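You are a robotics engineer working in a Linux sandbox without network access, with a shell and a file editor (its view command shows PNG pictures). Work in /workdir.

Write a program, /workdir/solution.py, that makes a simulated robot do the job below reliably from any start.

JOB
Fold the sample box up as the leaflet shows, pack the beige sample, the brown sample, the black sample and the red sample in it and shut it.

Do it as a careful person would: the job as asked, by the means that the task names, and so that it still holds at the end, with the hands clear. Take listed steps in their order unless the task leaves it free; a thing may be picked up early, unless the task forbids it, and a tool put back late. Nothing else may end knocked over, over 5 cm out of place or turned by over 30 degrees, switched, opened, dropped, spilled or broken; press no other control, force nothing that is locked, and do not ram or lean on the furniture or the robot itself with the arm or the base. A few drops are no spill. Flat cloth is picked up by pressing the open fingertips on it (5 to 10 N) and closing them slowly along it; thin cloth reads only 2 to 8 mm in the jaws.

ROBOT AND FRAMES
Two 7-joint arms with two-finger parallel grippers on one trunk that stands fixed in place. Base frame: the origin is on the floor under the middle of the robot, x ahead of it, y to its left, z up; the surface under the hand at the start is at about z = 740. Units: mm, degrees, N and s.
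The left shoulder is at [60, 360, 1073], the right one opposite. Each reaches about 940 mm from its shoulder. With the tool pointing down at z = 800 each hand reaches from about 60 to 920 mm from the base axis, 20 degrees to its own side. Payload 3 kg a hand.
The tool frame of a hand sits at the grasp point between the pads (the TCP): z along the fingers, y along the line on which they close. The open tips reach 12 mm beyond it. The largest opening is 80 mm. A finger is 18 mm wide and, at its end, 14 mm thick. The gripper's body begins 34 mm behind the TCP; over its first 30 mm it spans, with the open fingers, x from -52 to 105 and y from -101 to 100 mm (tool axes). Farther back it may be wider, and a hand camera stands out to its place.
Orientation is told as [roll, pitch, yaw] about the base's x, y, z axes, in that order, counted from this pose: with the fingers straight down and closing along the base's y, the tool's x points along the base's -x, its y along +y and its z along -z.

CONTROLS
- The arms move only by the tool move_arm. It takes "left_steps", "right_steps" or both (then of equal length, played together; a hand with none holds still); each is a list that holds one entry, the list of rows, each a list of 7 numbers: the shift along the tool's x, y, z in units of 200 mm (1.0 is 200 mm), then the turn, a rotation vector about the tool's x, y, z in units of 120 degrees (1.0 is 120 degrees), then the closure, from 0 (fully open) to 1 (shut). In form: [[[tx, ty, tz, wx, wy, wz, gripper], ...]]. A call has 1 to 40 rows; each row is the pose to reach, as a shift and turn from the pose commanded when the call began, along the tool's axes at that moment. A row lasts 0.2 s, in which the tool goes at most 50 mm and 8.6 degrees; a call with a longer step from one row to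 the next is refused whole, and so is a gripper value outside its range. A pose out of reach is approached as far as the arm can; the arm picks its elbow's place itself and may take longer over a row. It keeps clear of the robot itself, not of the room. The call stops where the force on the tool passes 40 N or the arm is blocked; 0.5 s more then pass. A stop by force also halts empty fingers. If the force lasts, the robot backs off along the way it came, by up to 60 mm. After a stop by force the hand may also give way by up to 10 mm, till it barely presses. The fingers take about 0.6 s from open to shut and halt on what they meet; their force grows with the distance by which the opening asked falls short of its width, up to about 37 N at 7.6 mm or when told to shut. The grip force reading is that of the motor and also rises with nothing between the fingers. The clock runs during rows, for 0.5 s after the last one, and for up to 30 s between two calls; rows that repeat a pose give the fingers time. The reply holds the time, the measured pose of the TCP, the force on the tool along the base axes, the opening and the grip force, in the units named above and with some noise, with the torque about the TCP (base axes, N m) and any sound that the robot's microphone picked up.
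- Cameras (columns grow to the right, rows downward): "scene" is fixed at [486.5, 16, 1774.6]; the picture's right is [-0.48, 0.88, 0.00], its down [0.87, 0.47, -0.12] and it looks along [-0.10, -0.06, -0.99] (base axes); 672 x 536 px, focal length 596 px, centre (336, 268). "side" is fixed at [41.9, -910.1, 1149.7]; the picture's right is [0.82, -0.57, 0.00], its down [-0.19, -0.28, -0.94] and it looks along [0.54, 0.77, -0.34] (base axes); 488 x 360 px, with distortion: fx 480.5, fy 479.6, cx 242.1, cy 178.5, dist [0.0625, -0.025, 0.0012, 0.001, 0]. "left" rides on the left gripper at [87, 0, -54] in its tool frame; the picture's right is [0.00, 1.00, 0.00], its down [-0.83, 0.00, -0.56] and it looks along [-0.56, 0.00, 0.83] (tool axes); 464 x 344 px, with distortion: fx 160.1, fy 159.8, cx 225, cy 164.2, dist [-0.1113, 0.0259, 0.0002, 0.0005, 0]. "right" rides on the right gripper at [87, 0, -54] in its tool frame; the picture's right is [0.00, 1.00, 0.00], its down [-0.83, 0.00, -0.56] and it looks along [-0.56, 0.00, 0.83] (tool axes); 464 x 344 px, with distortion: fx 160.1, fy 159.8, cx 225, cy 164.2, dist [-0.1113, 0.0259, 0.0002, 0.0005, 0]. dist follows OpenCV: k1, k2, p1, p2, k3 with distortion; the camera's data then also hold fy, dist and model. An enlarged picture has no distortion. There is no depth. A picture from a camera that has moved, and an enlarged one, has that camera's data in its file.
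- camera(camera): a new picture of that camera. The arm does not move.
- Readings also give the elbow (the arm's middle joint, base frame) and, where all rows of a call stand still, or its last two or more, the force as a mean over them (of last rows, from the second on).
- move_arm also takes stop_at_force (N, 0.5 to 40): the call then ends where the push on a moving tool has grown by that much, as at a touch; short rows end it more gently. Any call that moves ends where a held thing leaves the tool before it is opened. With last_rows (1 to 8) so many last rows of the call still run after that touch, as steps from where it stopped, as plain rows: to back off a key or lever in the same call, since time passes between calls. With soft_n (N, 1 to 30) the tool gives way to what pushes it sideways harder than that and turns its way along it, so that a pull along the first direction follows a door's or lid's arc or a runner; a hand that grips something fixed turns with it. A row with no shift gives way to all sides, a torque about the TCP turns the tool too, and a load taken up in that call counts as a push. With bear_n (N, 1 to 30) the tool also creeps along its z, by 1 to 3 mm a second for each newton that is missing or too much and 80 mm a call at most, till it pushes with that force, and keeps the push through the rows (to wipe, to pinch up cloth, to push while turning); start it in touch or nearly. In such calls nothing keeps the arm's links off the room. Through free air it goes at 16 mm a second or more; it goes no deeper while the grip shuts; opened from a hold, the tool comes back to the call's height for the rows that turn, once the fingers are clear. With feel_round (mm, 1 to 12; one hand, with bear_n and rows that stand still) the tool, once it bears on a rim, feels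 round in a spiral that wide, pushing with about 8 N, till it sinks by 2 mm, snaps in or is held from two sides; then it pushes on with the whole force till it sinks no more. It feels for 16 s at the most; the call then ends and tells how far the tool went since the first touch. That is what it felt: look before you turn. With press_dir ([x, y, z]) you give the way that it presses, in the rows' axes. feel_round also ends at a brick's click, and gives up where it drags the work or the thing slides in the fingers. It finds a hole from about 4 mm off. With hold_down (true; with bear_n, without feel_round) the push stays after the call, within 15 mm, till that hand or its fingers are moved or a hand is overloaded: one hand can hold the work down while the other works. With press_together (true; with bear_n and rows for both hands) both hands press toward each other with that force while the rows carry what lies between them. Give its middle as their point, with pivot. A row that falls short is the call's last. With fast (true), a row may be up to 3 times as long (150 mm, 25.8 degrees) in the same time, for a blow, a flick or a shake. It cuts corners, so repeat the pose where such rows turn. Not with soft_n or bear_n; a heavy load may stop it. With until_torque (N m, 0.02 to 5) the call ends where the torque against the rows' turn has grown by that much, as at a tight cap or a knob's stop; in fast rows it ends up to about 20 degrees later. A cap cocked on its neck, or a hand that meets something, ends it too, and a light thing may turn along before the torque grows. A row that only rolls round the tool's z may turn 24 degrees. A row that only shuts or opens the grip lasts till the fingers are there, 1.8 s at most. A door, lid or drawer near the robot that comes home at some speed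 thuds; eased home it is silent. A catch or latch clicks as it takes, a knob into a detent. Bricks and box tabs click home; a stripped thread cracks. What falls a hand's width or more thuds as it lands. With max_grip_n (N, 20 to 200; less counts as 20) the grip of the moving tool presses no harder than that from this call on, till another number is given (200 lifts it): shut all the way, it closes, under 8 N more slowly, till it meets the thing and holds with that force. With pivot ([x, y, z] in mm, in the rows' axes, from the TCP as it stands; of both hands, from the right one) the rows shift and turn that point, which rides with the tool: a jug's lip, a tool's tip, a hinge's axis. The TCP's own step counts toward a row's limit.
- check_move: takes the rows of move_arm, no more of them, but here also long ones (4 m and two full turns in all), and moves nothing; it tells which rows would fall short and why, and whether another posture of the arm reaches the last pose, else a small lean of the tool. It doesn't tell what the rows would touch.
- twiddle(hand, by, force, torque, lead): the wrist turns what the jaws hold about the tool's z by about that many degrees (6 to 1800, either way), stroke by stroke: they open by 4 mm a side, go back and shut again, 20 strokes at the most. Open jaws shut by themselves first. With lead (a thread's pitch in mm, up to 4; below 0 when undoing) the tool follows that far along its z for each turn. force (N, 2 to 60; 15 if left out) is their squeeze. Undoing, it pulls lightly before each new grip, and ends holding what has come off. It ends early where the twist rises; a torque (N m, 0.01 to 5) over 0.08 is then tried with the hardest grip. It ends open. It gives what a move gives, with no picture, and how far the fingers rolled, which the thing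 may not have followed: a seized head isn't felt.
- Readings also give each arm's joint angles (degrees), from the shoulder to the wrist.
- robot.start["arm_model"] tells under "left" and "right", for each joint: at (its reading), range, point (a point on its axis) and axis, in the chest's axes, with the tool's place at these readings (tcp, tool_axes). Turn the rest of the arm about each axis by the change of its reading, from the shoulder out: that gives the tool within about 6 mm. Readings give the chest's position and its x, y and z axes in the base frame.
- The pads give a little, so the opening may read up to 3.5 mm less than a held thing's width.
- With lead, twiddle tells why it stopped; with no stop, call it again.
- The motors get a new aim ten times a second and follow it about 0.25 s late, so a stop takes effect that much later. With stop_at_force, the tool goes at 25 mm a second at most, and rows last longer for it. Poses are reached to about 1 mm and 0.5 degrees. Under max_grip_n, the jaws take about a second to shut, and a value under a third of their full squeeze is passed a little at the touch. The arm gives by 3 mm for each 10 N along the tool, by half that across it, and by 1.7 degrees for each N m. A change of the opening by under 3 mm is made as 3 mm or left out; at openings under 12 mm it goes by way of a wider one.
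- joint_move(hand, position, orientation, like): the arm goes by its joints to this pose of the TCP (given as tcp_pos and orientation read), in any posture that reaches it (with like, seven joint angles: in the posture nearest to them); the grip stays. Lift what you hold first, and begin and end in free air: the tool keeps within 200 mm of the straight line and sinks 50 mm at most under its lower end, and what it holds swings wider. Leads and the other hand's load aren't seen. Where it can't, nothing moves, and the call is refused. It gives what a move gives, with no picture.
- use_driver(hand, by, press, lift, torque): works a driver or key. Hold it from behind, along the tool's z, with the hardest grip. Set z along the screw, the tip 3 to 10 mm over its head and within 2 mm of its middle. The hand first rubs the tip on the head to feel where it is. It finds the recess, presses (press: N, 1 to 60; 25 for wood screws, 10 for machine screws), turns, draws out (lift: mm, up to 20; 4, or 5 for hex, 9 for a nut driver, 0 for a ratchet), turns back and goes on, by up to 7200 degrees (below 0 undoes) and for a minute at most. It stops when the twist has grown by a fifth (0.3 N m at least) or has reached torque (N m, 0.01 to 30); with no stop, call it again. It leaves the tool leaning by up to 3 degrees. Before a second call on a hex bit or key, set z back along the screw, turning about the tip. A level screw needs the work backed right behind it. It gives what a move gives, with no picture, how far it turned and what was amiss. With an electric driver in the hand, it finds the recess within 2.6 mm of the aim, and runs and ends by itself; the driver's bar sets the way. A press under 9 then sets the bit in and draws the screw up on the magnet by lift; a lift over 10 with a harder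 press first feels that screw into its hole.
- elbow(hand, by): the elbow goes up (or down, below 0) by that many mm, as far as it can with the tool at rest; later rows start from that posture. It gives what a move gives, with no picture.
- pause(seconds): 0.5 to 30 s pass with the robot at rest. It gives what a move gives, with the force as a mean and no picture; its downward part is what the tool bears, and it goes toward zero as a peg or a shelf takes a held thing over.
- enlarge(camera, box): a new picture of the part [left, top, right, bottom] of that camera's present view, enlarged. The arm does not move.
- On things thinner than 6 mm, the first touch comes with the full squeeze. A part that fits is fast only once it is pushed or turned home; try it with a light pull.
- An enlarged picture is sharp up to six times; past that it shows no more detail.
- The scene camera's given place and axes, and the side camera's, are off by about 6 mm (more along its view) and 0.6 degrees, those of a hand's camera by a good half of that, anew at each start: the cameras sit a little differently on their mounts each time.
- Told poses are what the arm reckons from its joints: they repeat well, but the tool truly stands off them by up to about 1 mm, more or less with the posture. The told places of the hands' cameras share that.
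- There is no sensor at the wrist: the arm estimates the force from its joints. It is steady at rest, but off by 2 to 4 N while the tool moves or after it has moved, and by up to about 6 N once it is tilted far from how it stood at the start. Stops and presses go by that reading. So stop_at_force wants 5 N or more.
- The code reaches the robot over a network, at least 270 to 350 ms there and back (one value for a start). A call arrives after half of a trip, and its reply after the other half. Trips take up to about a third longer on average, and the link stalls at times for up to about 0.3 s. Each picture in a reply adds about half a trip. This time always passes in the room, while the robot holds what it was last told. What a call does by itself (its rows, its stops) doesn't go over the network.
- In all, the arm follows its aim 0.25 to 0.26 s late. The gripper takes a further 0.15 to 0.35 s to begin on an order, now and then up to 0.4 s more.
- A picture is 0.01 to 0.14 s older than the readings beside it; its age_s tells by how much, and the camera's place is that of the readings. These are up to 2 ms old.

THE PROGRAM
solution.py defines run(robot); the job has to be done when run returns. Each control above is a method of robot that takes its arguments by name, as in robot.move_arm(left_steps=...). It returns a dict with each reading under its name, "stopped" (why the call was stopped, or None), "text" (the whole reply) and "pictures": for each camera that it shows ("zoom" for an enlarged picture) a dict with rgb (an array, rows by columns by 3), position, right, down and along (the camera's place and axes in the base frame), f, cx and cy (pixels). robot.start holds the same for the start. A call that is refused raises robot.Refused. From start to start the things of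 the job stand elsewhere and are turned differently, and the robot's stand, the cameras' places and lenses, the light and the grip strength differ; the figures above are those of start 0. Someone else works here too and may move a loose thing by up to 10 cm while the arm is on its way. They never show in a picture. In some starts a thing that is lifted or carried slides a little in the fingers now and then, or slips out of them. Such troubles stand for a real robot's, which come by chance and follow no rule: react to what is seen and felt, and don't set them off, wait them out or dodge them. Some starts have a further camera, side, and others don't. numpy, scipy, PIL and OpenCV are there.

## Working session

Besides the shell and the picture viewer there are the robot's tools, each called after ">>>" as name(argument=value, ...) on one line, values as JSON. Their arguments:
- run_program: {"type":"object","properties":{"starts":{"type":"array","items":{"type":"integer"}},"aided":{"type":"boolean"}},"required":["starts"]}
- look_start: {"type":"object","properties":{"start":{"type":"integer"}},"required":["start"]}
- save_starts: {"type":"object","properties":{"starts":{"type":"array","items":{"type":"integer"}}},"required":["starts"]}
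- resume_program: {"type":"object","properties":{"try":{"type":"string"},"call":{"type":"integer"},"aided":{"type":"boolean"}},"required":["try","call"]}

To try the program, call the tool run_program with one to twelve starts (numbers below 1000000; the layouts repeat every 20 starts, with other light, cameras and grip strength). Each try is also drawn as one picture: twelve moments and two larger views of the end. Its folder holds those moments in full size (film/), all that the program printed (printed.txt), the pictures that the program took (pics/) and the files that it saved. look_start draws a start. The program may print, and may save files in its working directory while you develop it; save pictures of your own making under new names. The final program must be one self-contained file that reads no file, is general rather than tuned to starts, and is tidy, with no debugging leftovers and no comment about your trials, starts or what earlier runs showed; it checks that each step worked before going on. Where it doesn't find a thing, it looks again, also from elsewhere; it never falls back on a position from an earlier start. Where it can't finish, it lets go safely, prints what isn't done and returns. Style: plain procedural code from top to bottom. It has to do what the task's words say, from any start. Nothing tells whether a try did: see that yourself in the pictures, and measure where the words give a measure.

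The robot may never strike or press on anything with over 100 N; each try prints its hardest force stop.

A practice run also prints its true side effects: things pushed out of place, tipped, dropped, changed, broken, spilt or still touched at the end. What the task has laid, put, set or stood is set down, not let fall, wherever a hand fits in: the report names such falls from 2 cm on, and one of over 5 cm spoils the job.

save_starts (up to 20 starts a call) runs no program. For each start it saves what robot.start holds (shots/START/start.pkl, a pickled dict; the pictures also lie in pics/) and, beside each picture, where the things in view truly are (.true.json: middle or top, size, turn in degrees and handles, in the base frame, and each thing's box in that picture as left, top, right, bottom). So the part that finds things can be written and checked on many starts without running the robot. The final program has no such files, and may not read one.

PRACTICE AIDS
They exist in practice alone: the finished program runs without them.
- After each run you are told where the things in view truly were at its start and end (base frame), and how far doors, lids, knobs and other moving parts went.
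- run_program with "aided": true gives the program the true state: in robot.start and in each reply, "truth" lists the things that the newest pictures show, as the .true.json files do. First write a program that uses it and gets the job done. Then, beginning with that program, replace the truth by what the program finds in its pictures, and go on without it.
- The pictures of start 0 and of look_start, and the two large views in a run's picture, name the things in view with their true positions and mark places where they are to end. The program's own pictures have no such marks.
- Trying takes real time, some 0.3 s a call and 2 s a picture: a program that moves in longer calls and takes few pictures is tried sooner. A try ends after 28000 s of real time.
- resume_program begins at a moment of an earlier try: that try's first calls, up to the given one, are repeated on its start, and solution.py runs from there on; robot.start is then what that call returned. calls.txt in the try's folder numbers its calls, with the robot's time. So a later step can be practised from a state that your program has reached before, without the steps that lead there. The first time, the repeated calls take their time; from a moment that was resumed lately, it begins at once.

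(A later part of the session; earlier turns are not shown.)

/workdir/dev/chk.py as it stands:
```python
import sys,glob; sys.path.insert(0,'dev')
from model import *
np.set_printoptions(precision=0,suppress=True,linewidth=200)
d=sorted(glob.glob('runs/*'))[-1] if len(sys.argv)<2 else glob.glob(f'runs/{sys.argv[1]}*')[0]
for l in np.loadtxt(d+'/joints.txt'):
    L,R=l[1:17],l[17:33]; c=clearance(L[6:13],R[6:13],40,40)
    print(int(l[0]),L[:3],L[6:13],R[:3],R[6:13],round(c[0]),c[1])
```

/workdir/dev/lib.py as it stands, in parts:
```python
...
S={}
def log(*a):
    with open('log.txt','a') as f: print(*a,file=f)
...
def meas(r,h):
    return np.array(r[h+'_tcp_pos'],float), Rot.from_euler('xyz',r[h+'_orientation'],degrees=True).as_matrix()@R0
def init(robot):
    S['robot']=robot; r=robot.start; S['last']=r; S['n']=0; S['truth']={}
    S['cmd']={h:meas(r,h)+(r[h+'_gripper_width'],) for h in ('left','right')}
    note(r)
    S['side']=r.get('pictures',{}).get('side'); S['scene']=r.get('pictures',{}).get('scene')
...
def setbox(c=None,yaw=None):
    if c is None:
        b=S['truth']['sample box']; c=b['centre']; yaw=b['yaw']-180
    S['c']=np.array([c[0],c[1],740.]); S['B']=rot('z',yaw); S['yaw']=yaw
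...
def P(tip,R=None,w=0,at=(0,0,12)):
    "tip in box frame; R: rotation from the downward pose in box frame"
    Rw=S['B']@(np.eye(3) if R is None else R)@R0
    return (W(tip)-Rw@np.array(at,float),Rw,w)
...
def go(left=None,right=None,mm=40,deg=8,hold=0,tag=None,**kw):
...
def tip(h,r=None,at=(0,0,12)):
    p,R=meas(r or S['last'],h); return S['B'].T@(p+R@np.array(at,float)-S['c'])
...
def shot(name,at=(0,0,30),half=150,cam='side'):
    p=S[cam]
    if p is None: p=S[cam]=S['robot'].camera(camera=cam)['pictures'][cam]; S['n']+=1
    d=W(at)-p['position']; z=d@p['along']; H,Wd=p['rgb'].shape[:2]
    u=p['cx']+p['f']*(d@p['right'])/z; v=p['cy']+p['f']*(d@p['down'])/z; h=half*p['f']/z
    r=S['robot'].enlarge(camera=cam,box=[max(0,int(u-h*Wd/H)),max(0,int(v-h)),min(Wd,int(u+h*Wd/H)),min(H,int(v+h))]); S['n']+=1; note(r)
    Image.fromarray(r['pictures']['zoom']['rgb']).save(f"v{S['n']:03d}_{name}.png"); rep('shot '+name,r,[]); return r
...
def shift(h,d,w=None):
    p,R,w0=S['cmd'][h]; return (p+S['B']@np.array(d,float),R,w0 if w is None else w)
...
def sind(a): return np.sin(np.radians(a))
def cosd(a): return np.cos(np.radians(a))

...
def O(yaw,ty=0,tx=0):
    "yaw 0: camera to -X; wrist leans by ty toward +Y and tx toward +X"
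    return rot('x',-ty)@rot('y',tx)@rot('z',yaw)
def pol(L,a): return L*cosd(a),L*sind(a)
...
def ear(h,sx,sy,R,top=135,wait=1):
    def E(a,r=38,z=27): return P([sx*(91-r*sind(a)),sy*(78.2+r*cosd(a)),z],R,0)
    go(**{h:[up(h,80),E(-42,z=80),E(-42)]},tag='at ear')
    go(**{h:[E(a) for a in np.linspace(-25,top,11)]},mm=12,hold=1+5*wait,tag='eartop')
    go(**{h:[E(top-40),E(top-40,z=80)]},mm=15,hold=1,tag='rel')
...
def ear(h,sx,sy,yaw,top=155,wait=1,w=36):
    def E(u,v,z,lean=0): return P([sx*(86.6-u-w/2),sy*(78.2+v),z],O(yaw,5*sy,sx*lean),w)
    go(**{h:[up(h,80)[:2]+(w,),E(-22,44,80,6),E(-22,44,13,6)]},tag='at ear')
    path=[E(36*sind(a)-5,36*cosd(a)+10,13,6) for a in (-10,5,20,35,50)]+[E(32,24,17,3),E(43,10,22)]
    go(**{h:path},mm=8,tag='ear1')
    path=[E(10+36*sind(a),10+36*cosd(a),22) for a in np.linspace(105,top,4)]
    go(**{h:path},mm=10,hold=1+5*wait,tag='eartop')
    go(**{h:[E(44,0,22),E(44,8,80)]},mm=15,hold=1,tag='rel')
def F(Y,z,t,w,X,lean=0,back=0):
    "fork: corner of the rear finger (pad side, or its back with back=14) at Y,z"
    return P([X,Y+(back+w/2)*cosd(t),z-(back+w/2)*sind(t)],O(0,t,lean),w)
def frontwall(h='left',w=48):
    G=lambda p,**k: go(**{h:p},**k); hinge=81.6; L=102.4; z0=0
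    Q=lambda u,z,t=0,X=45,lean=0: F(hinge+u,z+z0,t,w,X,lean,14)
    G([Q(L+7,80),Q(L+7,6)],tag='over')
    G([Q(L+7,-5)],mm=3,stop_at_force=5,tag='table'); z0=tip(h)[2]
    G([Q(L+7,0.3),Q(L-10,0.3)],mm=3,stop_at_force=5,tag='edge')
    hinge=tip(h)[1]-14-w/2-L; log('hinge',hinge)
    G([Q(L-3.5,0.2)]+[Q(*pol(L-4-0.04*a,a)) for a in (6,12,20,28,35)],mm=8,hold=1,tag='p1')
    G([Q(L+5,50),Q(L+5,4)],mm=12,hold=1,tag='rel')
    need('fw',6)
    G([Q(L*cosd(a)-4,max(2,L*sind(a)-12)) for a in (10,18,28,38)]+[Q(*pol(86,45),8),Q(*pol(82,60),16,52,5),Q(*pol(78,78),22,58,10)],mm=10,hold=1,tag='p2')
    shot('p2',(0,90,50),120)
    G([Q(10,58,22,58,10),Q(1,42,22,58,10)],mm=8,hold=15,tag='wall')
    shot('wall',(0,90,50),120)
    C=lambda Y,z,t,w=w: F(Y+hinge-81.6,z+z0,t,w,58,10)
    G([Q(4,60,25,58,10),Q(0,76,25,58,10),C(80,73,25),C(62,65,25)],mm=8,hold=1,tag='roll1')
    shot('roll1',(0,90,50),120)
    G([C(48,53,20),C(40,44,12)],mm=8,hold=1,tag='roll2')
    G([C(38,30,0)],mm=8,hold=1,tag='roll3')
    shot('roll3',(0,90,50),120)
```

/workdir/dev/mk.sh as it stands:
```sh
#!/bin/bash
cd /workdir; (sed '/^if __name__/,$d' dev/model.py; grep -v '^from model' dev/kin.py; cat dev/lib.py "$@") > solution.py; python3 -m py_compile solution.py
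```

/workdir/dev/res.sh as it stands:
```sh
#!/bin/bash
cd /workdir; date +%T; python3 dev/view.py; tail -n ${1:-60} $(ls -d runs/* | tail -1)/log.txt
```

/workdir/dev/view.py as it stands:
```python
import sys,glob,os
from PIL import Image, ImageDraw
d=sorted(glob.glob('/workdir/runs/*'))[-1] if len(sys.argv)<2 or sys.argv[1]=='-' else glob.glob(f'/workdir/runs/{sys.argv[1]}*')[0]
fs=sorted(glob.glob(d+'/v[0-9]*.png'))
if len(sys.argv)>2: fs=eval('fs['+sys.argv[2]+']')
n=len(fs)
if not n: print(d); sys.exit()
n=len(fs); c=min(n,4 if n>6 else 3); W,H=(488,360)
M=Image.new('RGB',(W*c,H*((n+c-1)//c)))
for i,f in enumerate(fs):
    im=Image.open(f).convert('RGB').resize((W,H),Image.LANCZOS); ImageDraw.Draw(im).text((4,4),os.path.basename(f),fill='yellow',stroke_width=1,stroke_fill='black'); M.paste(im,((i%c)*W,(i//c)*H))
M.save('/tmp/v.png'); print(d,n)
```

```bash
cd /workdir; dev/res.sh 80 2>&1 | cut -c1-230; python3 dev/chk.py | awk '{print $1,$(NF-1),$NF}' | tr '\n' ';'
```

```text
23:30:08
/workdir/runs/024_start18
[1] at ear 144.4 L F[-0.9  2.7 30.1] R tip[ -89.2 -121.9   13.4] err[1.4 0.2 0.4] F[ 2.  -0.  -0.2] w36.0 g0 | sN=81  box[0. 0. 1.] dy0 tilt0 | 
[2] ear1 149.0 L F[ 0.7  2.6 27.1] R tip[-24.8 -87.2  22.3] err[0.8 0.9 0.3] F[-0.9 -1.  -1.5] w36.0 g0 | sN=78 ebN=92  box[0. 0. 1.] dy0 tilt0 | 
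[3] eartop 152.4 L F[ 0.7  2.5 27.1] R tip[-42.2 -54.8  22.1] err[1.2 0.7 0.1] F[ 1.5 -0.6 -0.1] w36.0 g0 | sF=80 sN=70 ebN=152  box[0. 0. 1.] dy0 tilt0 | 
[4] rel 154.7 L F[ 0.6  2.5 27.3] R tip[-23.8 -85.5  79.3] err[ 0.8  0.6 -0.7] F[ 0.4 -0.3 -0.6] w36.0 g0 | sF=80 sN=70 ebN=82  box[0. 0. 1.] dy0 tilt0 | 
[5] at ear 157.0 L F[ 0.1  2.3 27.9] R tip[  91.7 -121.2   12.7] err[ 1.1  1.  -0.3] F[1.2 0.4 0. ] w36.0 g0 | sF=80  box[0. 0. 1.] dy0 tilt0 | 
[6] ear1 160.8 L F[ 0.6  2.  26.6] R tip[ 26.4 -87.5  22. ] err[0.8 0.7 0. ] F[ 2.1 -1.  -0.2] w36.0 g0 | sF=78 ebF=91 ebN=82  box[0. 0. 1.] dy0 tilt0 | 
[7] eartop 164.3 L F[ 0.6  2.4 27. ] R tip[ 44.  -54.4  22.1] err[0.6 1.2 0.1] F[-1.4 -0.8 -0.7] w36.0 g0 | sF=70 sN=70 ebF=155 ebN=82  box[0. 0. 1.] dy0 tilt0 | 
[8] rel 166.6 L F[-1.5  1.7 29.9] R tip[ 25.3 -85.2  79.5] err[ 0.7  1.  -0.5] F[ 1.1  0.1 -1.8] w36.0 g0 | sF=70 sN=70 ebF=84 ebN=82  box[0. 0. 1.] dy0 tilt0 | 
[9] away 168.1 L F[ 0.5  3.2 27.2] R tip[  60.7 -128.7   99.9] err[ 0.7  1.2 -0.2] F[ 0.6  0.4 -0.2] w0.0 g18 | sF=70 sN=70 ebF=84  box[0. 0. 1.] dy0 tilt0 | 
[10] away 170.2 L tip[ -2.7 202.2  87.2] err[ -2.5   2.2 -12.8] F[ 0.2 -1.8 -2.7] w79.9 g0 R F[ 0.3  0.2 -0.4] | sF=70 ebF=84  box[-2.  0.  2.] dy0 tilt0 | 
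[11] jm 173.1 L tip[ 80.4 129.6  99.5] err[ 0.4 -0.3 -0.5] F[ 0.6  1.1 -1.8] w79.9 g0 R F[ 1.3  0.4 -1.1] | sF=70 ebF=84 ebN=82  box[0. 0. 2.] dy0 tilt0 | 
[12] grip 175.3 L tip[ 80.2 129.6  99.5] err[ 0.2 -0.3 -0.5] F[ 0.6  1.2 -1.8] w35.6 g0 R F[ 1.1  0.5 -1.1] | sF=70 ebF=84 ebN=82  box[0. 0. 2.] dy0 tilt0 | 
[13] jm 178.2 L F[ 0.   0.6 -1.9] R tip[   8.7 -109.3  100.2] err[0.7 0.7 0.2] F[ 0.1 -0.9 -0.5] w0.0 g19 | sF=70 sN=70 ebF=84 ebN=82  box[0. 0. 2.] dy0 tilt0 | 
[14] grip 181.2 L F[-0.1  0.7 -2. ] R tip[   8.2 -110.1  100.4] err[ 0.2 -0.1  0.4] F[ 0.3 -0.2 -0.7] w60.1 g0 | sF=70 sN=70 ebF=84 ebN=82  box[0. 0. 2.] dy0 tilt0 | 
[15] low 182.6 L F[-0.8 -0.4 -2.7] R tip[   8.  -110.5    8.4] err[ 0.1 -0.5 -0.3] F[0.9 0.6 1.1] w60.1 g0 | sF=70 ebF=84 ebN=82  box[0. 0. 2.] dy0 tilt0 | 
[16] in 184.3 L F[-0.7 -0.4 -2.7] R tip[   7.9 -110.4    4.5] err[-0.1 -0.4  6.8] F[-3.5 -2.6 17.5] w59.8 g0 | sF=70 ebF=84 ebN=82  box[0. 0. 1.] dy0 tilt0 | 
[17] bear 186.0 L F[-0.7 -0.3 -2.7] R tip[   7.8 -110.4    4.5] err[0. 0. 0.] F[-4.1 -3.  20.3] w59.8 g0 | sF=70 ebF=84 ebN=82  box[0. 0. 1.] dy0 tilt0 | 
[18] ease 187.7 L F[-0.7 -0.4 -2.8] R tip[   7.9 -110.4    4.5] err[0. 0. 0.] F[-0.5 -2.1 19.4] w59.8 g0 | sF=70 ebF=84 ebN=82  box[0. 0. 1.] dy0 tilt0 | 
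[19] at ear 189.3 L tip[ 90.7 122.4  13.2] err[0.1 0.2 0.2] F[-0.1  0.4 -1.6] w35.6 g0 R F[-1.1 -2.1 20.4] | sF=70 ebF=84 ebN=82  box[0. 0. 1.] dy0 tilt0 | 
[20] ear1 193.2 L tip[25.1 88.2 21.8] err[-0.5 -0.  -0.2] F[ 0.2  2.1 -2.4] w36.0 g0 R F[-0.  -1.3 18.9] | sF=80 efF=91 ebF=84 ebN=82  box[0. 0. 2.] dy0 tilt0 | 
[21] eartop 196.6 L tip[43.1 55.6 22.1] err[-0.3 -0.   0.1] F[-0.7  0.8 -1.7] w35.6 g0 R F[-0.3 -1.9 19.2] | sF=72 efF=155 ebF=84 ebN=82  box[0. 0. 1.] dy0 tilt0 | 
[22] rel 198.9 L tip[24.7 86.3 80.1] err[0.1 0.1 0.1] F[-0.8  0.2 -2.1] w35.6 g0 R F[-0.3 -2.  19.4] | sF=72 efF=84 ebF=84 ebN=82  box[0. 1. 1.] dy0 tilt0 | 
[23] at ear 201.2 L tip[-91.5 121.9  13.6] err[-0.8 -0.2  0.6] F[-0.4  1.1 -0.8] w35.6 g0 R F[ 0.3 -1.  19.5] | sN=70 ebF=84 ebN=82  box[0. 1. 1.] dy0 tilt0 | 
[24] ear1 205.2 L tip[-26.   88.5  21.9] err[-0.4  0.3 -0.1] F[ 0.   1.8 -1.5] w35.6 g0 R F[-0.9 -1.6 19.7] | sN=78 efF=84 efN=90 ebF=84 ebN=82  box[0. 1. 1.] dy0 tilt0 | 
[25] eartop 208.6 L tip[-43.6  55.8  22.3] err[-0.2  0.2  0.3] F[ 1.2 -0.4 -2.1] w35.6 g0 R F[-0.5 -1.8 19.5] | sN=68 efF=84 efN=152 ebF=84 ebN=82  box[0. 1. 1.] dy0 tilt0 | 
[26] rel 210.9 L tip[-25.3  86.7  79.9] err[-0.7  0.5 -0.1] F[-0.2  0.4 -2.2] w35.6 g0 R F[-0.6 -1.9 19.7] | sN=68 efF=84 efN=82 ebF=84 ebN=82  box[0. 1. 1.] dy0 tilt0 | 
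[27] away 214.4 L tip[ 44.4 230.1  99.7] err[-0.6  0.1 -0.3] F[-0.1  0.1 -1.4] w46.8 g0 R F[-0.3 -1.5 19.3] | sF=72 sN=68 ebF=84 ebN=82  box[0. 1. 1.] dy0 tilt0 | 
[28] away 215.7 L F[ 0.7 -0.3 -1.7] R tip[  7.  -75.8  11.7] err[-1.  -0.7 -8.3] F[ 0.8 -0.5 -0.3] w60.1 g0 | sF=72 sN=68 efF=84 ebF=84 ebN=82  box[-1.  0.  2.] dy0 tilt0 | 
[29] low 217.0 L F[ 0.2 -0.  -2.6] R tip[  7.4 -75.3   4.9] err[-0.6 -0.3 -3.8] F[ 1.5 -0.6 10.5] w59.4 g0 | sF=72 sN=72 efF=84 ebF=84 ebN=82  box[-3.  0.  1.] dy0 tilt0 | 
[30] in 219.0 L F[ 1.1 -0.6 -2. ] R tip[  7.3 -74.9   5. ] err[0. 0. 0.] F[-1.1 -0.5  3.4] w60.1 g0 | sF=72 sN=72 efF=84 ebF=84 ebN=82  box[-3.  0.  1.] dy0 tilt0 | stopped in row 5 (right hand): the force on the tool passed its l
[31] bear 220.7 L F[ 1.2 -0.5 -1.9] R tip[  7.7 -74.8   4.5] err[0. 0. 0.] F[-7.9 -6.  29.5] w60.1 g0 | sF=72 sN=73 efF=84 ebF=84 ebN=82  box[-3.  1.  1.] dy0 tilt0 | 
[32] ease 222.3 L F[ 1.1 -0.5 -1.9] R tip[  7.5 -74.7   4.7] err[0. 0. 0.] F[ 1.  -1.4 28.8] w60.1 g0 | sF=72 sN=73 efF=84 ebF=84 ebN=82  box[-3.  1.  1.] dy0 tilt0 | 
[33] over 223.9 L tip[ 44.7 228.8   6.1] err[-0.3 -0.2  0.1] F[-0.5  0.9 -2. ] w46.8 g0 R F[ 1.2 -0.7 26.4] | sF=72 sN=73 efF=84 ebF=84 ebN=82  box[-3.  1.  1.] dy0 tilt0 | 
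[34] table 225.7 L tip[ 44.2 229.2   0.1] err[0. 0. 0.] F[-0.7 -0.2 -1. ] w46.8 g0 R F[ 0.7 -1.6 29.1] | sF=72 sN=73 efF=84 ebF=84 ebN=82  box[-3.  1.  1.] dy0 tilt0 | stopped in row 4 (left hand): the force on the tool changed by
[35] edge 227.7 L tip[ 45.7 222.    0.4] err[0. 0. 0.] F[ 0.2  2.7 -3.6] w47.9 g0 R F[ 0.9 -1.2 28.6] | sF=72 sN=73 efF=84 ebF=84 ebN=82  box[-3.  1.  1.] dy0 tilt0 | stopped in row 6 (left hand): the force on the tool changed by 
hinge 81.64203301041488
[36] p1 231.1 L tip[ 46.  200.9  56.5] err[1.  1.8 0.8] F[ 2.2  6.1 -0.6] w47.5 g0 R F[ 0.6 -1.7 29. ] | sF=72 sN=73 efF=84 ebF=84 ebN=82 fw=18 top=20 in=14  box[-3.  1.  1.] dy0 tilt0 | 
[37] rel 233.5 L tip[ 44.5 225.9   3.3] err[-0.5 -1.1 -0.8] F[-0.2  1.  -1.6] w48.6 g0 R F[ 0.6 -1.5 29. ] | sF=72 sN=73 efF=84 ebF=84 ebN=82 fw=2 top=3  box[-3.  1.  1.] dy0 tilt0 | 
ABORT fw 2.0
1 91 Lhand-Rhand2;2 34 Lhand-Rhand4;3 9 Lhand-Rhand4;4 33 Lhand-Rhand4;5 78 Lhand-Rhand4;6 34 Lhand-Rhand4;7 1 Lhand-Rhand4;8 32 Lhand-Rhand4;9 79 Lhand-Rhand4;10 196 Lhand-R7;11 166 Lhand-Rhand4;12 166 Lhand-Rhand4;13 98 Lhand-Rhand1;14 99 Lhand-Rhand1;15 105 Lhand-Rhand2;16 106 Lhand-Rhand2;17 106 Lhand-Rhand2;18 106 Lhand-Rhand2;19 102 Lhand-Rhand1;20 49 Lhand-Rhand1;21 18 Lhand-Rhand1;22 48 Lhand-Rhand2;23 94 Lhand-Rhand2;24 50 Lhand-Rhand1;25 17 Lhand-Rhand1;26 48 Lhand-Rhand2;27 195 Lhand-R6;28 99 Lhand-Rhand2;29 100 Lhand-Rhand2;30 100 Lhand-Rhand2;31 100 Lhand-Rhand2;32 99 Lhand-Rhand2;33 97 Lhand-Rhand1;34 98 Lhand-Rhand1;35 92 Lhand-Rhand2;36 69 Lhand-Rhand2;37 95 Lhand-Rhand1;
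```

View /tmp/v.png

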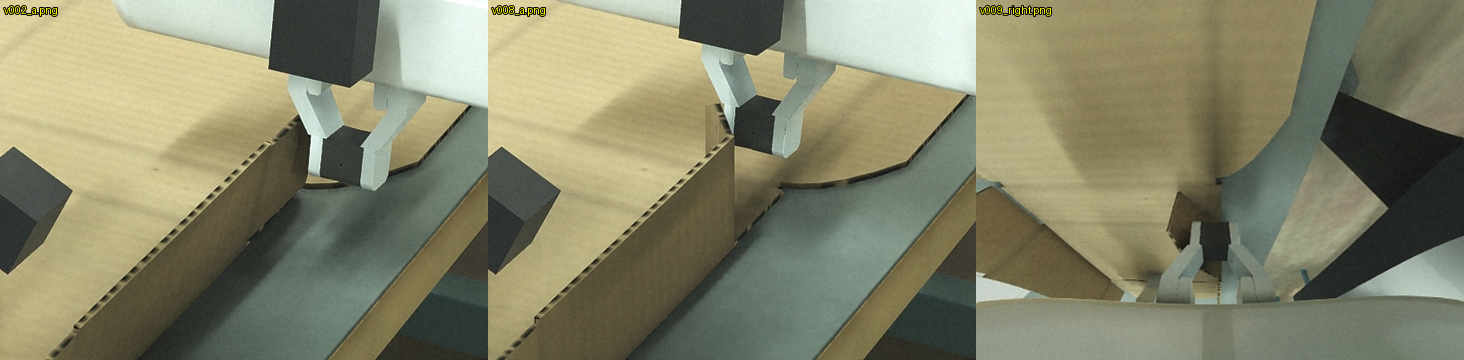

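```bash
cd /workdir
python3 - <<'E'
s=open('/workdir/dev/lib.py').read()
a=s.index("    G([Q(L+5,50),Q(L+5,4)]"); b=s.index("    shot('p2'")
s=s[:a]+"""    G([Q(66,58,4),Q(46,62,12,50,4)],mm=8,hold=1,tag='p2a')
    G([Q(26,66,20,58,10)],mm=8,hold=1,tag='p2b')
"""+s[b:]
s+='''
def lift(h,dz=25):
    go(**{h:shift(h,[0,0,dz])},hold=1,tag='lift'); S['cmd'][h]=meas(S['last'],h)+(S['cmd'][h][2],)
'''
open('/workdir/dev/lib.py','w').write(s)
E
sed -n 88,97p runs/024_start18/calls.txt
cat > dev/e3.py <<'E'
def main(robot):
    init(robot); S['both']=1
    setbox(); 
    frontwall()
E
dev/mk.sh dev/e3.py
```

```text
88 217.0 s move_arm
89 219.0 s move_arm
90 220.7 s move_arm
91 222.3 s move_arm
92 223.9 s move_arm
93 225.7 s move_arm
94 227.7 s move_arm
95 231.1 s move_arm
96 233.5 s move_arm
```

>>> resume_program(try="024_start18", call=91, aided=true)

```text
start 18: the program ran to its end; ended at 250 s after 15 calls; force stops 1, the hardest at 44 N; side effects: sample box is still touched; sample box back is still touched; sample box right back ear is still touched; picture: runs/025_start18/film.png
truly, at the start (base frame, mm): sample box middle [500.0, -123.0, 741.0], turned 166.0 degrees; sample middle [681.0, 218.0, 749.0], turned 77.0 degrees; sample box inside top [500.0, -125.0, 743.0], turned 166.0 degrees; sample middle [537.0, 168.0, 749.0], turned 127.0 degrees; sample middle [688.0, 109.0, 749.0], turned -169.0 degrees; sample middle [444.0, 159.0, 749.0], turned -108.0 degrees; sample box back wall middle [476.0, -226.0, 741.0], turned to -0.0 degrees (shut 90.0, open 0.0); sample box right back ear middle [369.0, -200.0, 741.0], turned to 0.0 degrees (shut 90.0, open 0.0); sample box left back ear middle [583.0, -251.0, 741.0], turned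 to 0.0 degrees (shut 90.0, open 0.0); sample box right side middle [393.0, -98.0, 741.0], turned to -0.0 degrees (shut 90.0, open 0.0); sample box left side middle [607.0, -149.0, 741.0], turned to 0.0 degrees (shut 90.0, open 0.0); sample box lid middle [452.0, -323.0, 741.0], turned to -0.0 degrees (shut 90.0, open 0.0); sample box front wall middle [525.0, -21.0, 741.0], turned to -0.0 degrees (shut 90.0, open 0.0); sample box right lid wing middle [354.0, -303.0, 741.0], turned to 0.0 degrees (shut 90.0, open 0.0); sample box left lid wing middle [549.0, -349.0, 741.0], turned to 0.0 degrees (shut 90.0, open 0.0); sample box wall top middle [531.0, 5.0, 741.0], turned to -0.0 degrees (shut 90.0, open 0.0)
truly, at the end (base frame, mm): sample box middle [518.0, -6.0, 741.0], turned 180.0 degrees; sample middle [701.0, 330.0, 749.0], turned 180.0 degrees; sample box inside top [518.0, -8.0, 743.0], turned 180.0 degrees; sample middle [520.0, 330.0, 749.0], turned 180.0 degrees; sample middle [610.0, 330.0, 749.0], turned -180.0 degrees; sample middle [429.0, 330.0, 749.0], turned 0.0 degrees; sample box left front ear middle [585.0, 75.0, 773.0], turned to 83.7 degrees (shut 90.0, open 0.0); sample box back wall middle [517.0, -112.0, 741.0], turned to 0.1 degrees (shut 90.0, open 0.0); sample box left back ear middle [586.0, -88.0, 772.0], turned to 84.1 degrees (shut 90.0, open 0.0); sample box left side middle [612.0, -7.0, 764.0], turned to 71.5 degrees (shut 90.0, open 0.0); sample box right back ear middle [449.0, -88.0, 771.0], turned to 81.6 degrees (shut 90.0, open 0.0); sample box front wall middle [519.0, 99.0, 743.0], turned to 4.1 degrees (shut 90.0, open 0.0); sample box wall top middle [519.0, 126.0, 746.0], turned to 17.0 degrees (shut 90.0, open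 0.0); sample box inner wall middle [519.0, 150.0, 757.0], turned to 2.8 degrees (shut 90.0, open 0.0); sample box right front ear middle [453.0, 76.0, 772.0], turned to 81.9 degrees (shut 90.0, open 0.0); sample box right side middle [425.0, -6.0, 764.0], turned to 73.4 degrees (shut 90.0, open 0.0)
truly, parts that move: sample box back wall turns from 90 (shut) to 0 (open) degrees: -0 at the start, -0 to 0.1 on the way, 0.1 at the end; sample box right back ear turns from 90 (shut) to 0 (open) degrees: 0 at the start, -0.9 to 152 on the way, 81.6 at the end; sample box left back ear turns from 90 (shut) to 0 (open) degrees: 0 at the start, -0.8 to 155.1 on the way, 84.1 at the end; sample box right side turns from 90 (shut) to 0 (open) degrees: -0 at the start, -0 to 80.7 on the way, 73.4 at the end; sample box left side turns from 90 (shut) to 0 (open) degrees: 0 at the start, 0 to 80.5 on the way, 71.5 at the end; sample box lid turns from 90 (shut) to 0 (open) degrees: -0 at the start, -0 to -0 on the way, 0 at the end; sample box front wall turns from 90 (shut) to 0 (open) degrees: -0 at the start, -0 to 22.2 on the way, 4.1 at the end; sample box right lid wing turns from 90 (shut) to 0 (open) degrees: 0 at the start, 0 to 0.4 on the way, 0.4 at the end
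```

```bash
cd /workdir; dev/res.sh 80 2>&1 | cut -c1-250; python3 dev/chk.py | awk '{print $1,$(NF-1),$NF}' | tr '\n' ';'
```

```text
23:32:43
/workdir/runs/025_start18 4
[1] over 223.8 L tip[ 44.8 229.3   6.2] err[-0.2  0.3  0.2] F[-1.4  0.4 -2.3] w46.8 g0 R F[ 0.2 -1.7 30. ] | sF=72 sN=73 efF=84 ebF=84 ebN=82  box[0. 0. 1.] dy0 tilt0 | 
[2] table 225.6 L tip[ 44.3 228.4   0.2] err[0. 0. 0.] F[ 0.7  0.8 -1.1] w46.8 g0 R F[ 0.7 -1.5 29. ] | sF=72 sN=73 efF=84 ebF=84 ebN=82  box[0. 0. 1.] dy0 tilt0 | stopped in row 4 (left hand): the force on the tool changed by as much as was asked; t
[3] edge 227.4 L tip[ 45.4 223.3   0.4] err[0. 0. 0.] F[-0.2  0.  -3.4] w46.8 g0 R F[ 0.7 -1.8 29.1] | sF=72 sN=73 efF=84 ebF=84 ebN=82  box[0. 0. 1.] dy0 tilt0 | stopped in row 5 (left hand): the force on the tool changed by as much as was asked; th
hinge 82.90003655405326
[4] p1 230.7 L tip[ 45.7 202.8  56. ] err[0.7 2.4 0.2] F[-1.2  5.  -1.5] w48.2 g0 R F[ 0.9 -1.4 28.6] | sF=72 sN=73 efF=84 ebF=84 ebN=82 fw=22 top=12 in=11  box[0. 0. 1.] dy0 tilt0 | 
[5] p2a 232.8 L tip[ 50.4 166.6  54.2] err[ 0.5  0.5 -0.1] F[-0.2  0.5 -1.2] w49.3 g0 R F[ 0.5 -1.6 29.4] | sF=72 sN=73 efF=84 ebF=84 ebN=82 fw=7 top=23 in=2  box[0. 0. 1.] dy0 tilt0 | 
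[6] p2b 234.4 L tip[ 58.6 145.2  52.9] err[ 0.6  0.5 -0.3] F[-0.3  0.1 -1.6] w49.3 g0 R F[ 1.  -1.1 28.5] | sF=72 sN=73 efF=84 ebF=84 ebN=82 fw=7 top=23 in=2  box[0. 0. 1.] dy0 tilt0 | 
[8] shot p2  | sF=72 sN=73 efF=84 ebF=84 ebN=82 fw=7 top=23 in=2  box[0. 0. 1.] dy0 tilt0 | 
[9] wall 240.7 L tip[ 57.9 120.2  28.2] err[-0.1  1.   0.2] F[ 0.4 -0.6  0.7] w46.8 g0 R F[-0.8 -4.5 28.8] | sF=72 sN=73 efF=84 ebF=84 ebN=82 top=16 in=3  box[ 1. -2.  1.] dy0 tilt0 | 
[10] shot wall  | sF=72 sN=73 efF=84 ebF=84 ebN=82 top=16 in=3  box[ 1. -2.  1.] dy0 tilt0 | 
[11] roll1 244.6 L tip[58.  85.4 55.1] err[0.1 0.4 0. ] F[-0.1  1.1 -0.4] w46.8 g0 R F[-0.8 -4.3 28.7] | sF=72 sN=73 efF=84 efN=82 ebF=84 ebN=82 fw=4 top=17 in=3  box[ 1. -2.  1.] dy0 tilt0 | 
[12] shot roll1  | sF=72 sN=73 efF=84 efN=82 ebF=84 ebN=82 fw=4 top=17 in=3  box[ 1. -2.  1.] dy0 tilt0 | 
[13] roll2 247.3 L tip[57.8 65.4 38.8] err[-0.2  0.7 -0.4] F[ 2.1  0.1 -2.1] w46.8 g0 R F[-0.4 -4.2 28.9] | sF=72 sN=73 efF=84 efN=82 ebF=84 ebN=82 fw=4 top=17 in=3  box[ 1. -2.  1.] dy0 tilt0 | 
[14] roll3 248.8 L tip[58.3 64.2 30.7] err[0.2 0.9 0.5] F[-0.5  0.4 -2.4] w46.8 g0 R F[-0.5 -4.2 28.8] | sF=72 sN=73 efF=84 efN=82 ebF=84 ebN=82 fw=4 top=17 in=3  box[ 1. -2.  1.] dy0 tilt0 | 
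[15] shot roll3  | sF=72 sN=73 efF=84 efN=82 ebF=84 ebN=82 fw=4 top=17 in=3  box[ 1. -2.  1.] dy0 tilt0 | 
1 100 Lhand-Rhand1;2 97 Lhand-Rhand1;3 93 Lhand-Rhand1;4 73 Lhand-Rhand2;5 51 Lhand-Rhand2;6 46 Lhand-Rhand2;9 27 Lhand-Rhand2;11 22 Lhand-Rhand2;13 14 Lhand-Rhand2;14 14 Lhand-Rhand1;
```

View /tmp/v.png

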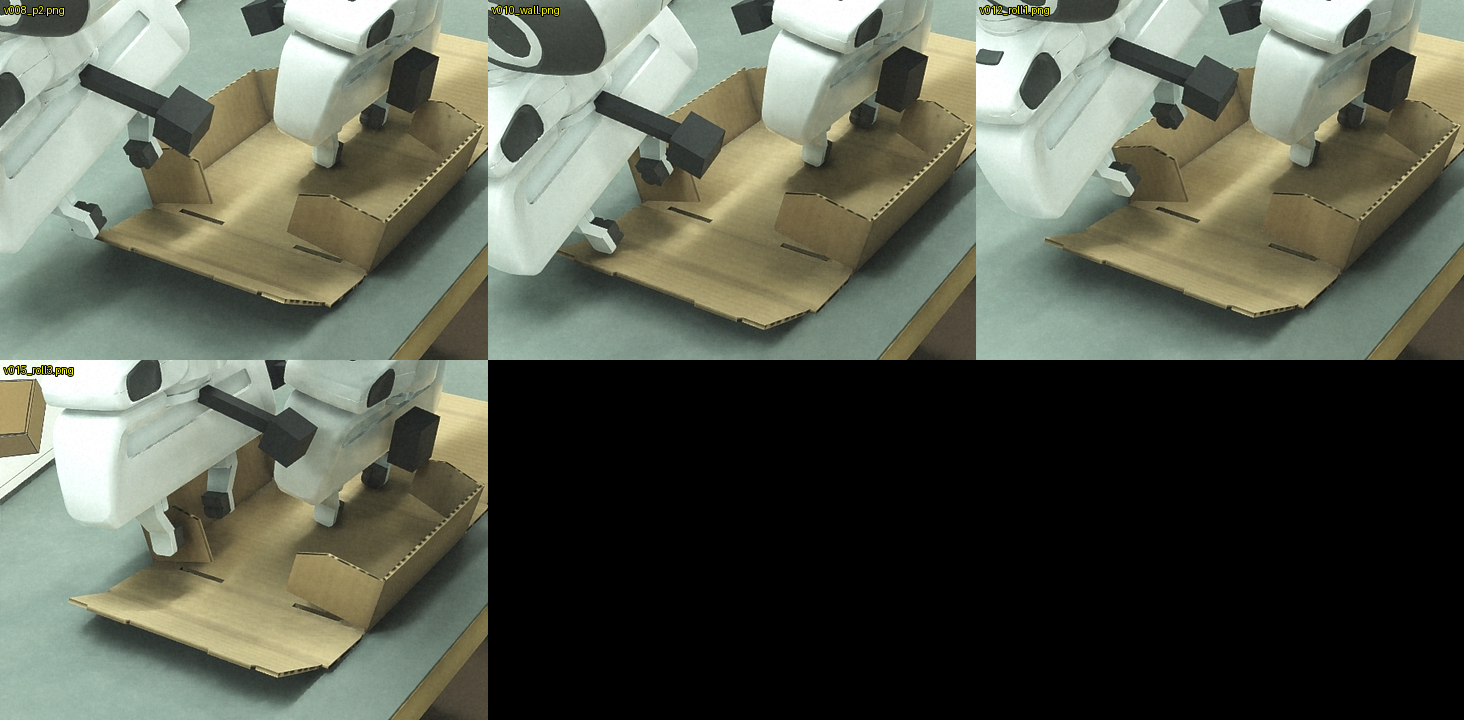

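```bash
cd /workdir; python3 - <<'E'
s=open('/workdir/dev/lib.py').read()
a=s.index("def frontwall"); b=s.index("def lift")
s=s[:a]+'''def frontwall(h='left'):
    G=lambda p,**k: go(**{h:p},**k); hinge=81.6; L=102.4; z0=0
    Q=lambda u,z: F(hinge+u,z+z0,0,0,45,0,14)
    G([Q(L+7,80),Q(L+7,6)],hold=2,tag='over')
    G([Q(L+7,-5)],mm=3,stop_at_force=5,tag='table'); z0=tip(h)[2]
    G([Q(L+7,0.3),Q(L-10,0.3)],mm=3,stop_at_force=5,tag='edge')
    hinge=tip(h)[1]-14-L; log('hinge',hinge)
    G([Q(L-3.5,0.2)]+[Q(*pol(L-4-0.1*a,a)) for a in (6,12,20,28,36,44,52)],mm=8,hold=3,tag='p1')
    H=lambda u,z,t=20,X=45,lean=0: P([X,hinge+u-40*cosd(t),z+z0+40*sind(t)],O(0,t,lean),80)
    G([Q(L+10,85),H(L+8,75),H(L+8,6)],mm=20,hold=1,tag='rel')
    shot('rel',(0,110,50),120)
    G([H(96,7),H(82,18),H(66,42),H(42,60,20,52,5),H(14,54,20,58,10)],mm=8,hold=1,tag='hook')
    G([H(0,40,20,58,10)],mm=6,hold=15,tag='wall')
    shot('wall',(0,90,50),120)
    G([H(45,42,20,58,10),H(70,55,20,58,10),H(75,100,20,58,10)],mm=15,hold=1,tag='rel')
def roll(h='left',w=48):
    G=lambda p,**k: go(**{h:p},**k)
    B=lambda Y,z,t=25: F(Y,z,t,w,58,10,14)
    C=lambda Y,z,t,w=w: F(Y,z,t,w,58,10)
    G([B(150,125),B(150,64),B(118,70)],mm=20,hold=1,tag='behind')
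    shot('behind',(0,90,50),120)
    G([B(92,74),C(80,73,25)],mm=8,hold=1,tag='roll0')
    G([C(62,65,25)],mm=8,hold=1,tag='roll1')
    shot('roll1',(0,90,50),120)
    G([C(48,53,20),C(40,44,12)],mm=8,hold=1,tag='roll2')
    G([C(38,30,0)],mm=8,hold=1,tag='roll3')
    shot('roll3',(0,90,50),120)

'''+s[b:]
open('/workdir/dev/lib.py','w').write(s)
E
cat > dev/e3.py <<'E'
def main(robot):
    init(robot); S['both']=1
    setbox(); 
    frontwall(); roll()
E
dev/mk.sh dev/e3.py
```

```text
(no output)
```

>>> resume_program(try="024_start18", call=91, aided=true)

```text
start 18: the program ran to its end; ended at 260 s after 19 calls; force stops 3, the hardest at 47 N; side effects: sample box inner is still touched; sample box back is still touched; picture: runs/026_start18/film.png
truly, at the start (base frame, mm): sample box middle [500.0, -123.0, 741.0], turned 166.0 degrees; sample middle [681.0, 218.0, 749.0], turned 77.0 degrees; sample box inside top [500.0, -125.0, 743.0], turned 166.0 degrees; sample middle [537.0, 168.0, 749.0], turned 127.0 degrees; sample middle [688.0, 109.0, 749.0], turned -169.0 degrees; sample middle [444.0, 159.0, 749.0], turned -108.0 degrees; sample box back wall middle [476.0, -226.0, 741.0], turned to -0.0 degrees (shut 90.0, open 0.0); sample box right back ear middle [369.0, -200.0, 741.0], turned to 0.0 degrees (shut 90.0, open 0.0); sample box left back ear middle [583.0, -251.0, 741.0], turned to 0.0 degrees (shut 90.0, open 0.0); sample box right side middle [393.0, -98.0, 741.0], turned to -0.0 degrees (shut 90.0, open 0.0); sample box left side middle [607.0, -149.0, 741.0], turned to 0.0 degrees (shut 90.0, open 0.0); sample box lid middle [452.0, -323.0, 741.0], turned to -0.0 degrees (shut 90.0, open 0.0); sample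 box front wall middle [525.0, -21.0, 741.0], turned to -0.0 degrees (shut 90.0, open 0.0); sample box right lid wing middle [354.0, -303.0, 741.0], turned to 0.0 degrees (shut 90.0, open 0.0); sample box left lid wing middle [549.0, -349.0, 741.0], turned to 0.0 degrees (shut 90.0, open 0.0); sample box wall top middle [531.0, 5.0, 741.0], turned to -0.0 degrees (shut 90.0, open 0.0)
truly, at the end (base frame, mm): sample box middle [522.0, -20.0, 741.0], turned 175.0 degrees; sample middle [701.0, 330.0, 749.0], turned 180.0 degrees; sample box inside top [521.0, -21.0, 743.0], turned 175.0 degrees; sample middle [520.0, 330.0, 749.0], turned 180.0 degrees; sample middle [610.0, 330.0, 749.0], turned -180.0 degrees; sample middle [429.0, 330.0, 749.0], turned 0.0 degrees; sample box back wall middle [512.0, -125.0, 741.0], turned to 0.0 degrees (shut 90.0, open 0.0); sample box left front ear middle [605.0, 29.0, 770.0], turned to 140.3 degrees (shut 90.0, open 0.0); sample box left back ear middle [586.0, -107.0, 773.0], turned to 83.8 degrees (shut 90.0, open 0.0); sample box wall top middle [527.0, 47.0, 790.0], turned to 29.4 degrees (shut 90.0, open 0.0); sample box inner wall middle [526.0, 28.0, 807.0], turned to 4.7 degrees (shut 90.0, open 0.0); sample box front wall middle [528.0, 56.0, 764.0], turned to 104.4 degrees (shut 90.0, open 0.0); sample box right back ear middle [443.0, -95.0, 773.0], turned to 81.6 degrees (shut 90.0, open 0.0); sample box left side middle [617.0, -28.0, 763.0], turned to 66.9 degrees (shut 90.0, open 0.0); sample box right side middle [426.0, -11.0, 763.0], turned to 67.3 degrees (shut 90.0, open 0.0); sample box lid middle [504.0, -224.0, 741.0], turned to -0.0 degrees (shut 90.0, open 0.0)
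truly, parts that move: sample box back wall turns from 90 (shut) to 0 (open) degrees: -0 at the start, -0 to 0.3 on the way, 0 at the end; sample box right back ear turns from 90 (shut) to 0 (open) degrees: 0 at the start, 0 to 81.9 on the way, 81.6 at the end; sample box left back ear turns from 90 (shut) to 0 (open) degrees: 0 at the start, 0 to 84.1 on the way, 83.8 at the end; sample box right side turns from 90 (shut) to 0 (open) degrees: -0 at the start, -0 to 73.5 on the way, 67.3 at the end; sample box left side turns from 90 (shut) to 0 (open) degrees: 0 at the start, 0 to 71.6 on the way, 66.9 at the end; sample box lid turns from 90 (shut) to 0 (open) degrees: -0 at the start, -0 to -0 on the way, -0 at the end; sample box front wall turns from 90 (shut) to 0 (open) degrees: -0 at the start, -0 to 104.4 on the way, 104.4 at the end; sample box right lid wing turns from 90 (shut) to 0 (open) degrees: 0 at the start, 0 to 0 on the way, 0 at the end
```

```bash
cd /workdir; dev/res.sh 80 2>&1 | sed 's/sF=72 sN=73 efF=84 e.*ebN=82//' | cut -c1-220; python3 dev/chk.py | awk '{print $1,$(NF-1),$NF}' | tr '\n' ';'
```

```text
23:35:44
/workdir/runs/026_start18 5
[1] over 224.2 L tip[ 45.  205.2   5.7] err[ 0.   0.2 -0.3] F[-1.4  0.1 -3. ] w0.0 g13 R F[ 0.6 -1.8 29.5] |   box[0. 0. 1.] dy0 tilt0 | 
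[2] table 225.9 L tip[ 45.4 204.4   0.2] err[0. 0. 0.] F[-0.4  0.3 -1.2] w0.0 g13 R F[ 1.2 -1.1 28.2] |   box[0. 0. 1.] dy0 tilt0 | stopped in row 4 (left hand): the force on the tool changed by as much as was asked; the
[3] edge 228.2 L tip[ 45.  196.4   0.8] err[0. 0. 0.] F[-0.3  1.7 -3. ] w0.0 g13 R F[ 0.9 -1.3 28.8] |   box[0. 0. 1.] dy0 tilt0 | stopped in row 7 (left hand): the force on the tool changed by as much as was asked; the 
hinge 80.00007310799518
[4] p1 232.7 L tip[ 44.9 151.3  73.1] err[-0.1 -0.1 -0.5] F[-0.3  2.  -2.7] w0.0 g13 R F[ 0.7 -1.6 28.8] |  top=9 in=-2  box[0. 0. 1.] dy0 tilt0 | 
[5] rel 235.8 L tip[ 44.8 152.1  19.4] err[-0.1 -0.7 -0.5] F[ 1.   0.9 -0.2] w79.9 g0 R F[ 0.6 -1.6 28.8] |  top=9 in=-2  box[0. 0. 1.] dy0 tilt0 | 
[7] shot rel  |  top=9 in=-2  box[0. 0. 1.] dy0 tilt0 | 
[8] hook 241.5 L tip[57.4 56.8 67.9] err[-0.6  0.3  0. ] F[-0.2  4.4  1.2] w79.9 g0 R F[-0.9 -5.  28. ] | sF=72 sN=74 efF=84 ebF=84 ebN=82 fw=73 top=15 in=2  box[ 1. -2.  1.] dy0 tilt0 | 
[9] wall 243.3 L tip[59.3 45.9 64.2] err[0. 0. 0.] F[1.6 1.2 0.5] w79.9 g1 R F[-0.2  0.3  5.5] | sF=72 sN=74 efF=84 efN=84 ebF=84 ebN=81 fw=74 top=16 in=4  box[ -0. -11.   1.] dy-1 tilt0 | stopped in row 5 (left hand): t
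[10] shot wall  | sF=72 sN=74 efF=84 efN=84 ebF=84 ebN=81 fw=74 top=16 in=4  box[ -0. -11.   1.] dy-1 tilt0 | 
[11] rel 246.8 L tip[ 58.2 117.6 112.1] err[ 0.2  0.2 -1.8] F[ 0.5 -0.4 -1.9] w79.9 g0 R F[-0.1 -0.4  5.6] | sF=72 sN=74 efF=84 ebF=84 ebN=81 fw=40 top=11  box[ -0. -11.   1.] dy-1 tilt0 | 
[12] behind 249.9 L tip[ 57.9 152.8  53.4] err[-0.1  0.5 -0.6] F[0.2 5.2 2.3] w47.9 g0 R F[ 0.8 -1.   5.7] | sF=72 sN=74 efF=84 ebF=84 ebN=81 fw=47 top=16 in=3  box[ -0. -11.   1.] dy-1 tilt0 | 
[13] shot behind  | sF=72 sN=74 efF=84 ebF=84 ebN=81 fw=47 top=16 in=3  box[ -0. -11.   1.] dy-1 tilt0 | 
[14] roll0 253.2 L tip[ 57.4 102.1  61.2] err[-0.6  0.4 -1.7] F[-0.5  3.  -2.3] w47.9 g0 R F[ 0.7 -1.4  6.1] | sF=72 sN=74 efF=88 efN=88 ebF=84 ebN=81 fw=86 top=15 in=2  box[ -0. -11.   2.] dy-1 tilt0 | 
[15] roll1 254.9 L tip[57.7 83.9 54.5] err[-0.3  0.3 -0.4] F[-2.6  3.4  2.3] w48.2 g0 R F[ 1.3 -1.1  5.4] | sF=72 sN=73 efF=107 efN=111 ebF=84 ebN=81 fw=96 top=26 in=7  box[  1. -11.   1.] dy-2 tilt0 | 
[16] shot roll1  | sF=72 sN=73 efF=108 efN=111 ebF=84 ebN=81 fw=96 top=26 in=7  box[  1. -11.   1.] dy-2 tilt0 | 
[17] roll2 257.7 L tip[63.1 69.3 55.1] err[0. 0. 0.] F[2.  5.8 4.5] w47.5 g0 R F[-0.5 -5.8  6.6] | sF=68 sN=70 efF=139 ebF=84 ebN=82 fw=103 top=31 in=6  box[  4. -14.   1.] dy-4 tilt0 | stopped in row 6 (left hand): the 
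[18] roll3 259.3 L tip[65.1 66.9 59.5] err[0. 0. 0.] F[0.4 6.2 6.2] w47.2 g0 R F[-0.9 -4.6  5.7] | sF=67 sN=68 efF=141 ebF=84 ebN=82 fw=104 top=29 in=5  box[  5. -16.   1.] dy-5 tilt0 | stopped in row 4 (left hand): the 
[19] shot roll3  | sF=67 sN=68 efF=141 ebF=84 ebN=82 fw=104 top=29 in=5  box[  5. -16.   1.] dy-5 tilt0 | 
1 77 Lhand-Rhand1;2 75 Lhand-Rhand1;3 66 Lhand-Rhand1;4 22 Lhand-Rhand2;5 46 Lhand-Rhand1;8 19 Lhand-Rhand2;9 19 Lhand-Rhand2;11 42 Lhand-Rhand3;12 61 Lhand-Rhand2;14 25 Lhand-Rhand2;15 20 Lhand-Rhand2;17 17 Lhand-Rhand2;18 16 Lhand-Rhand2;
```

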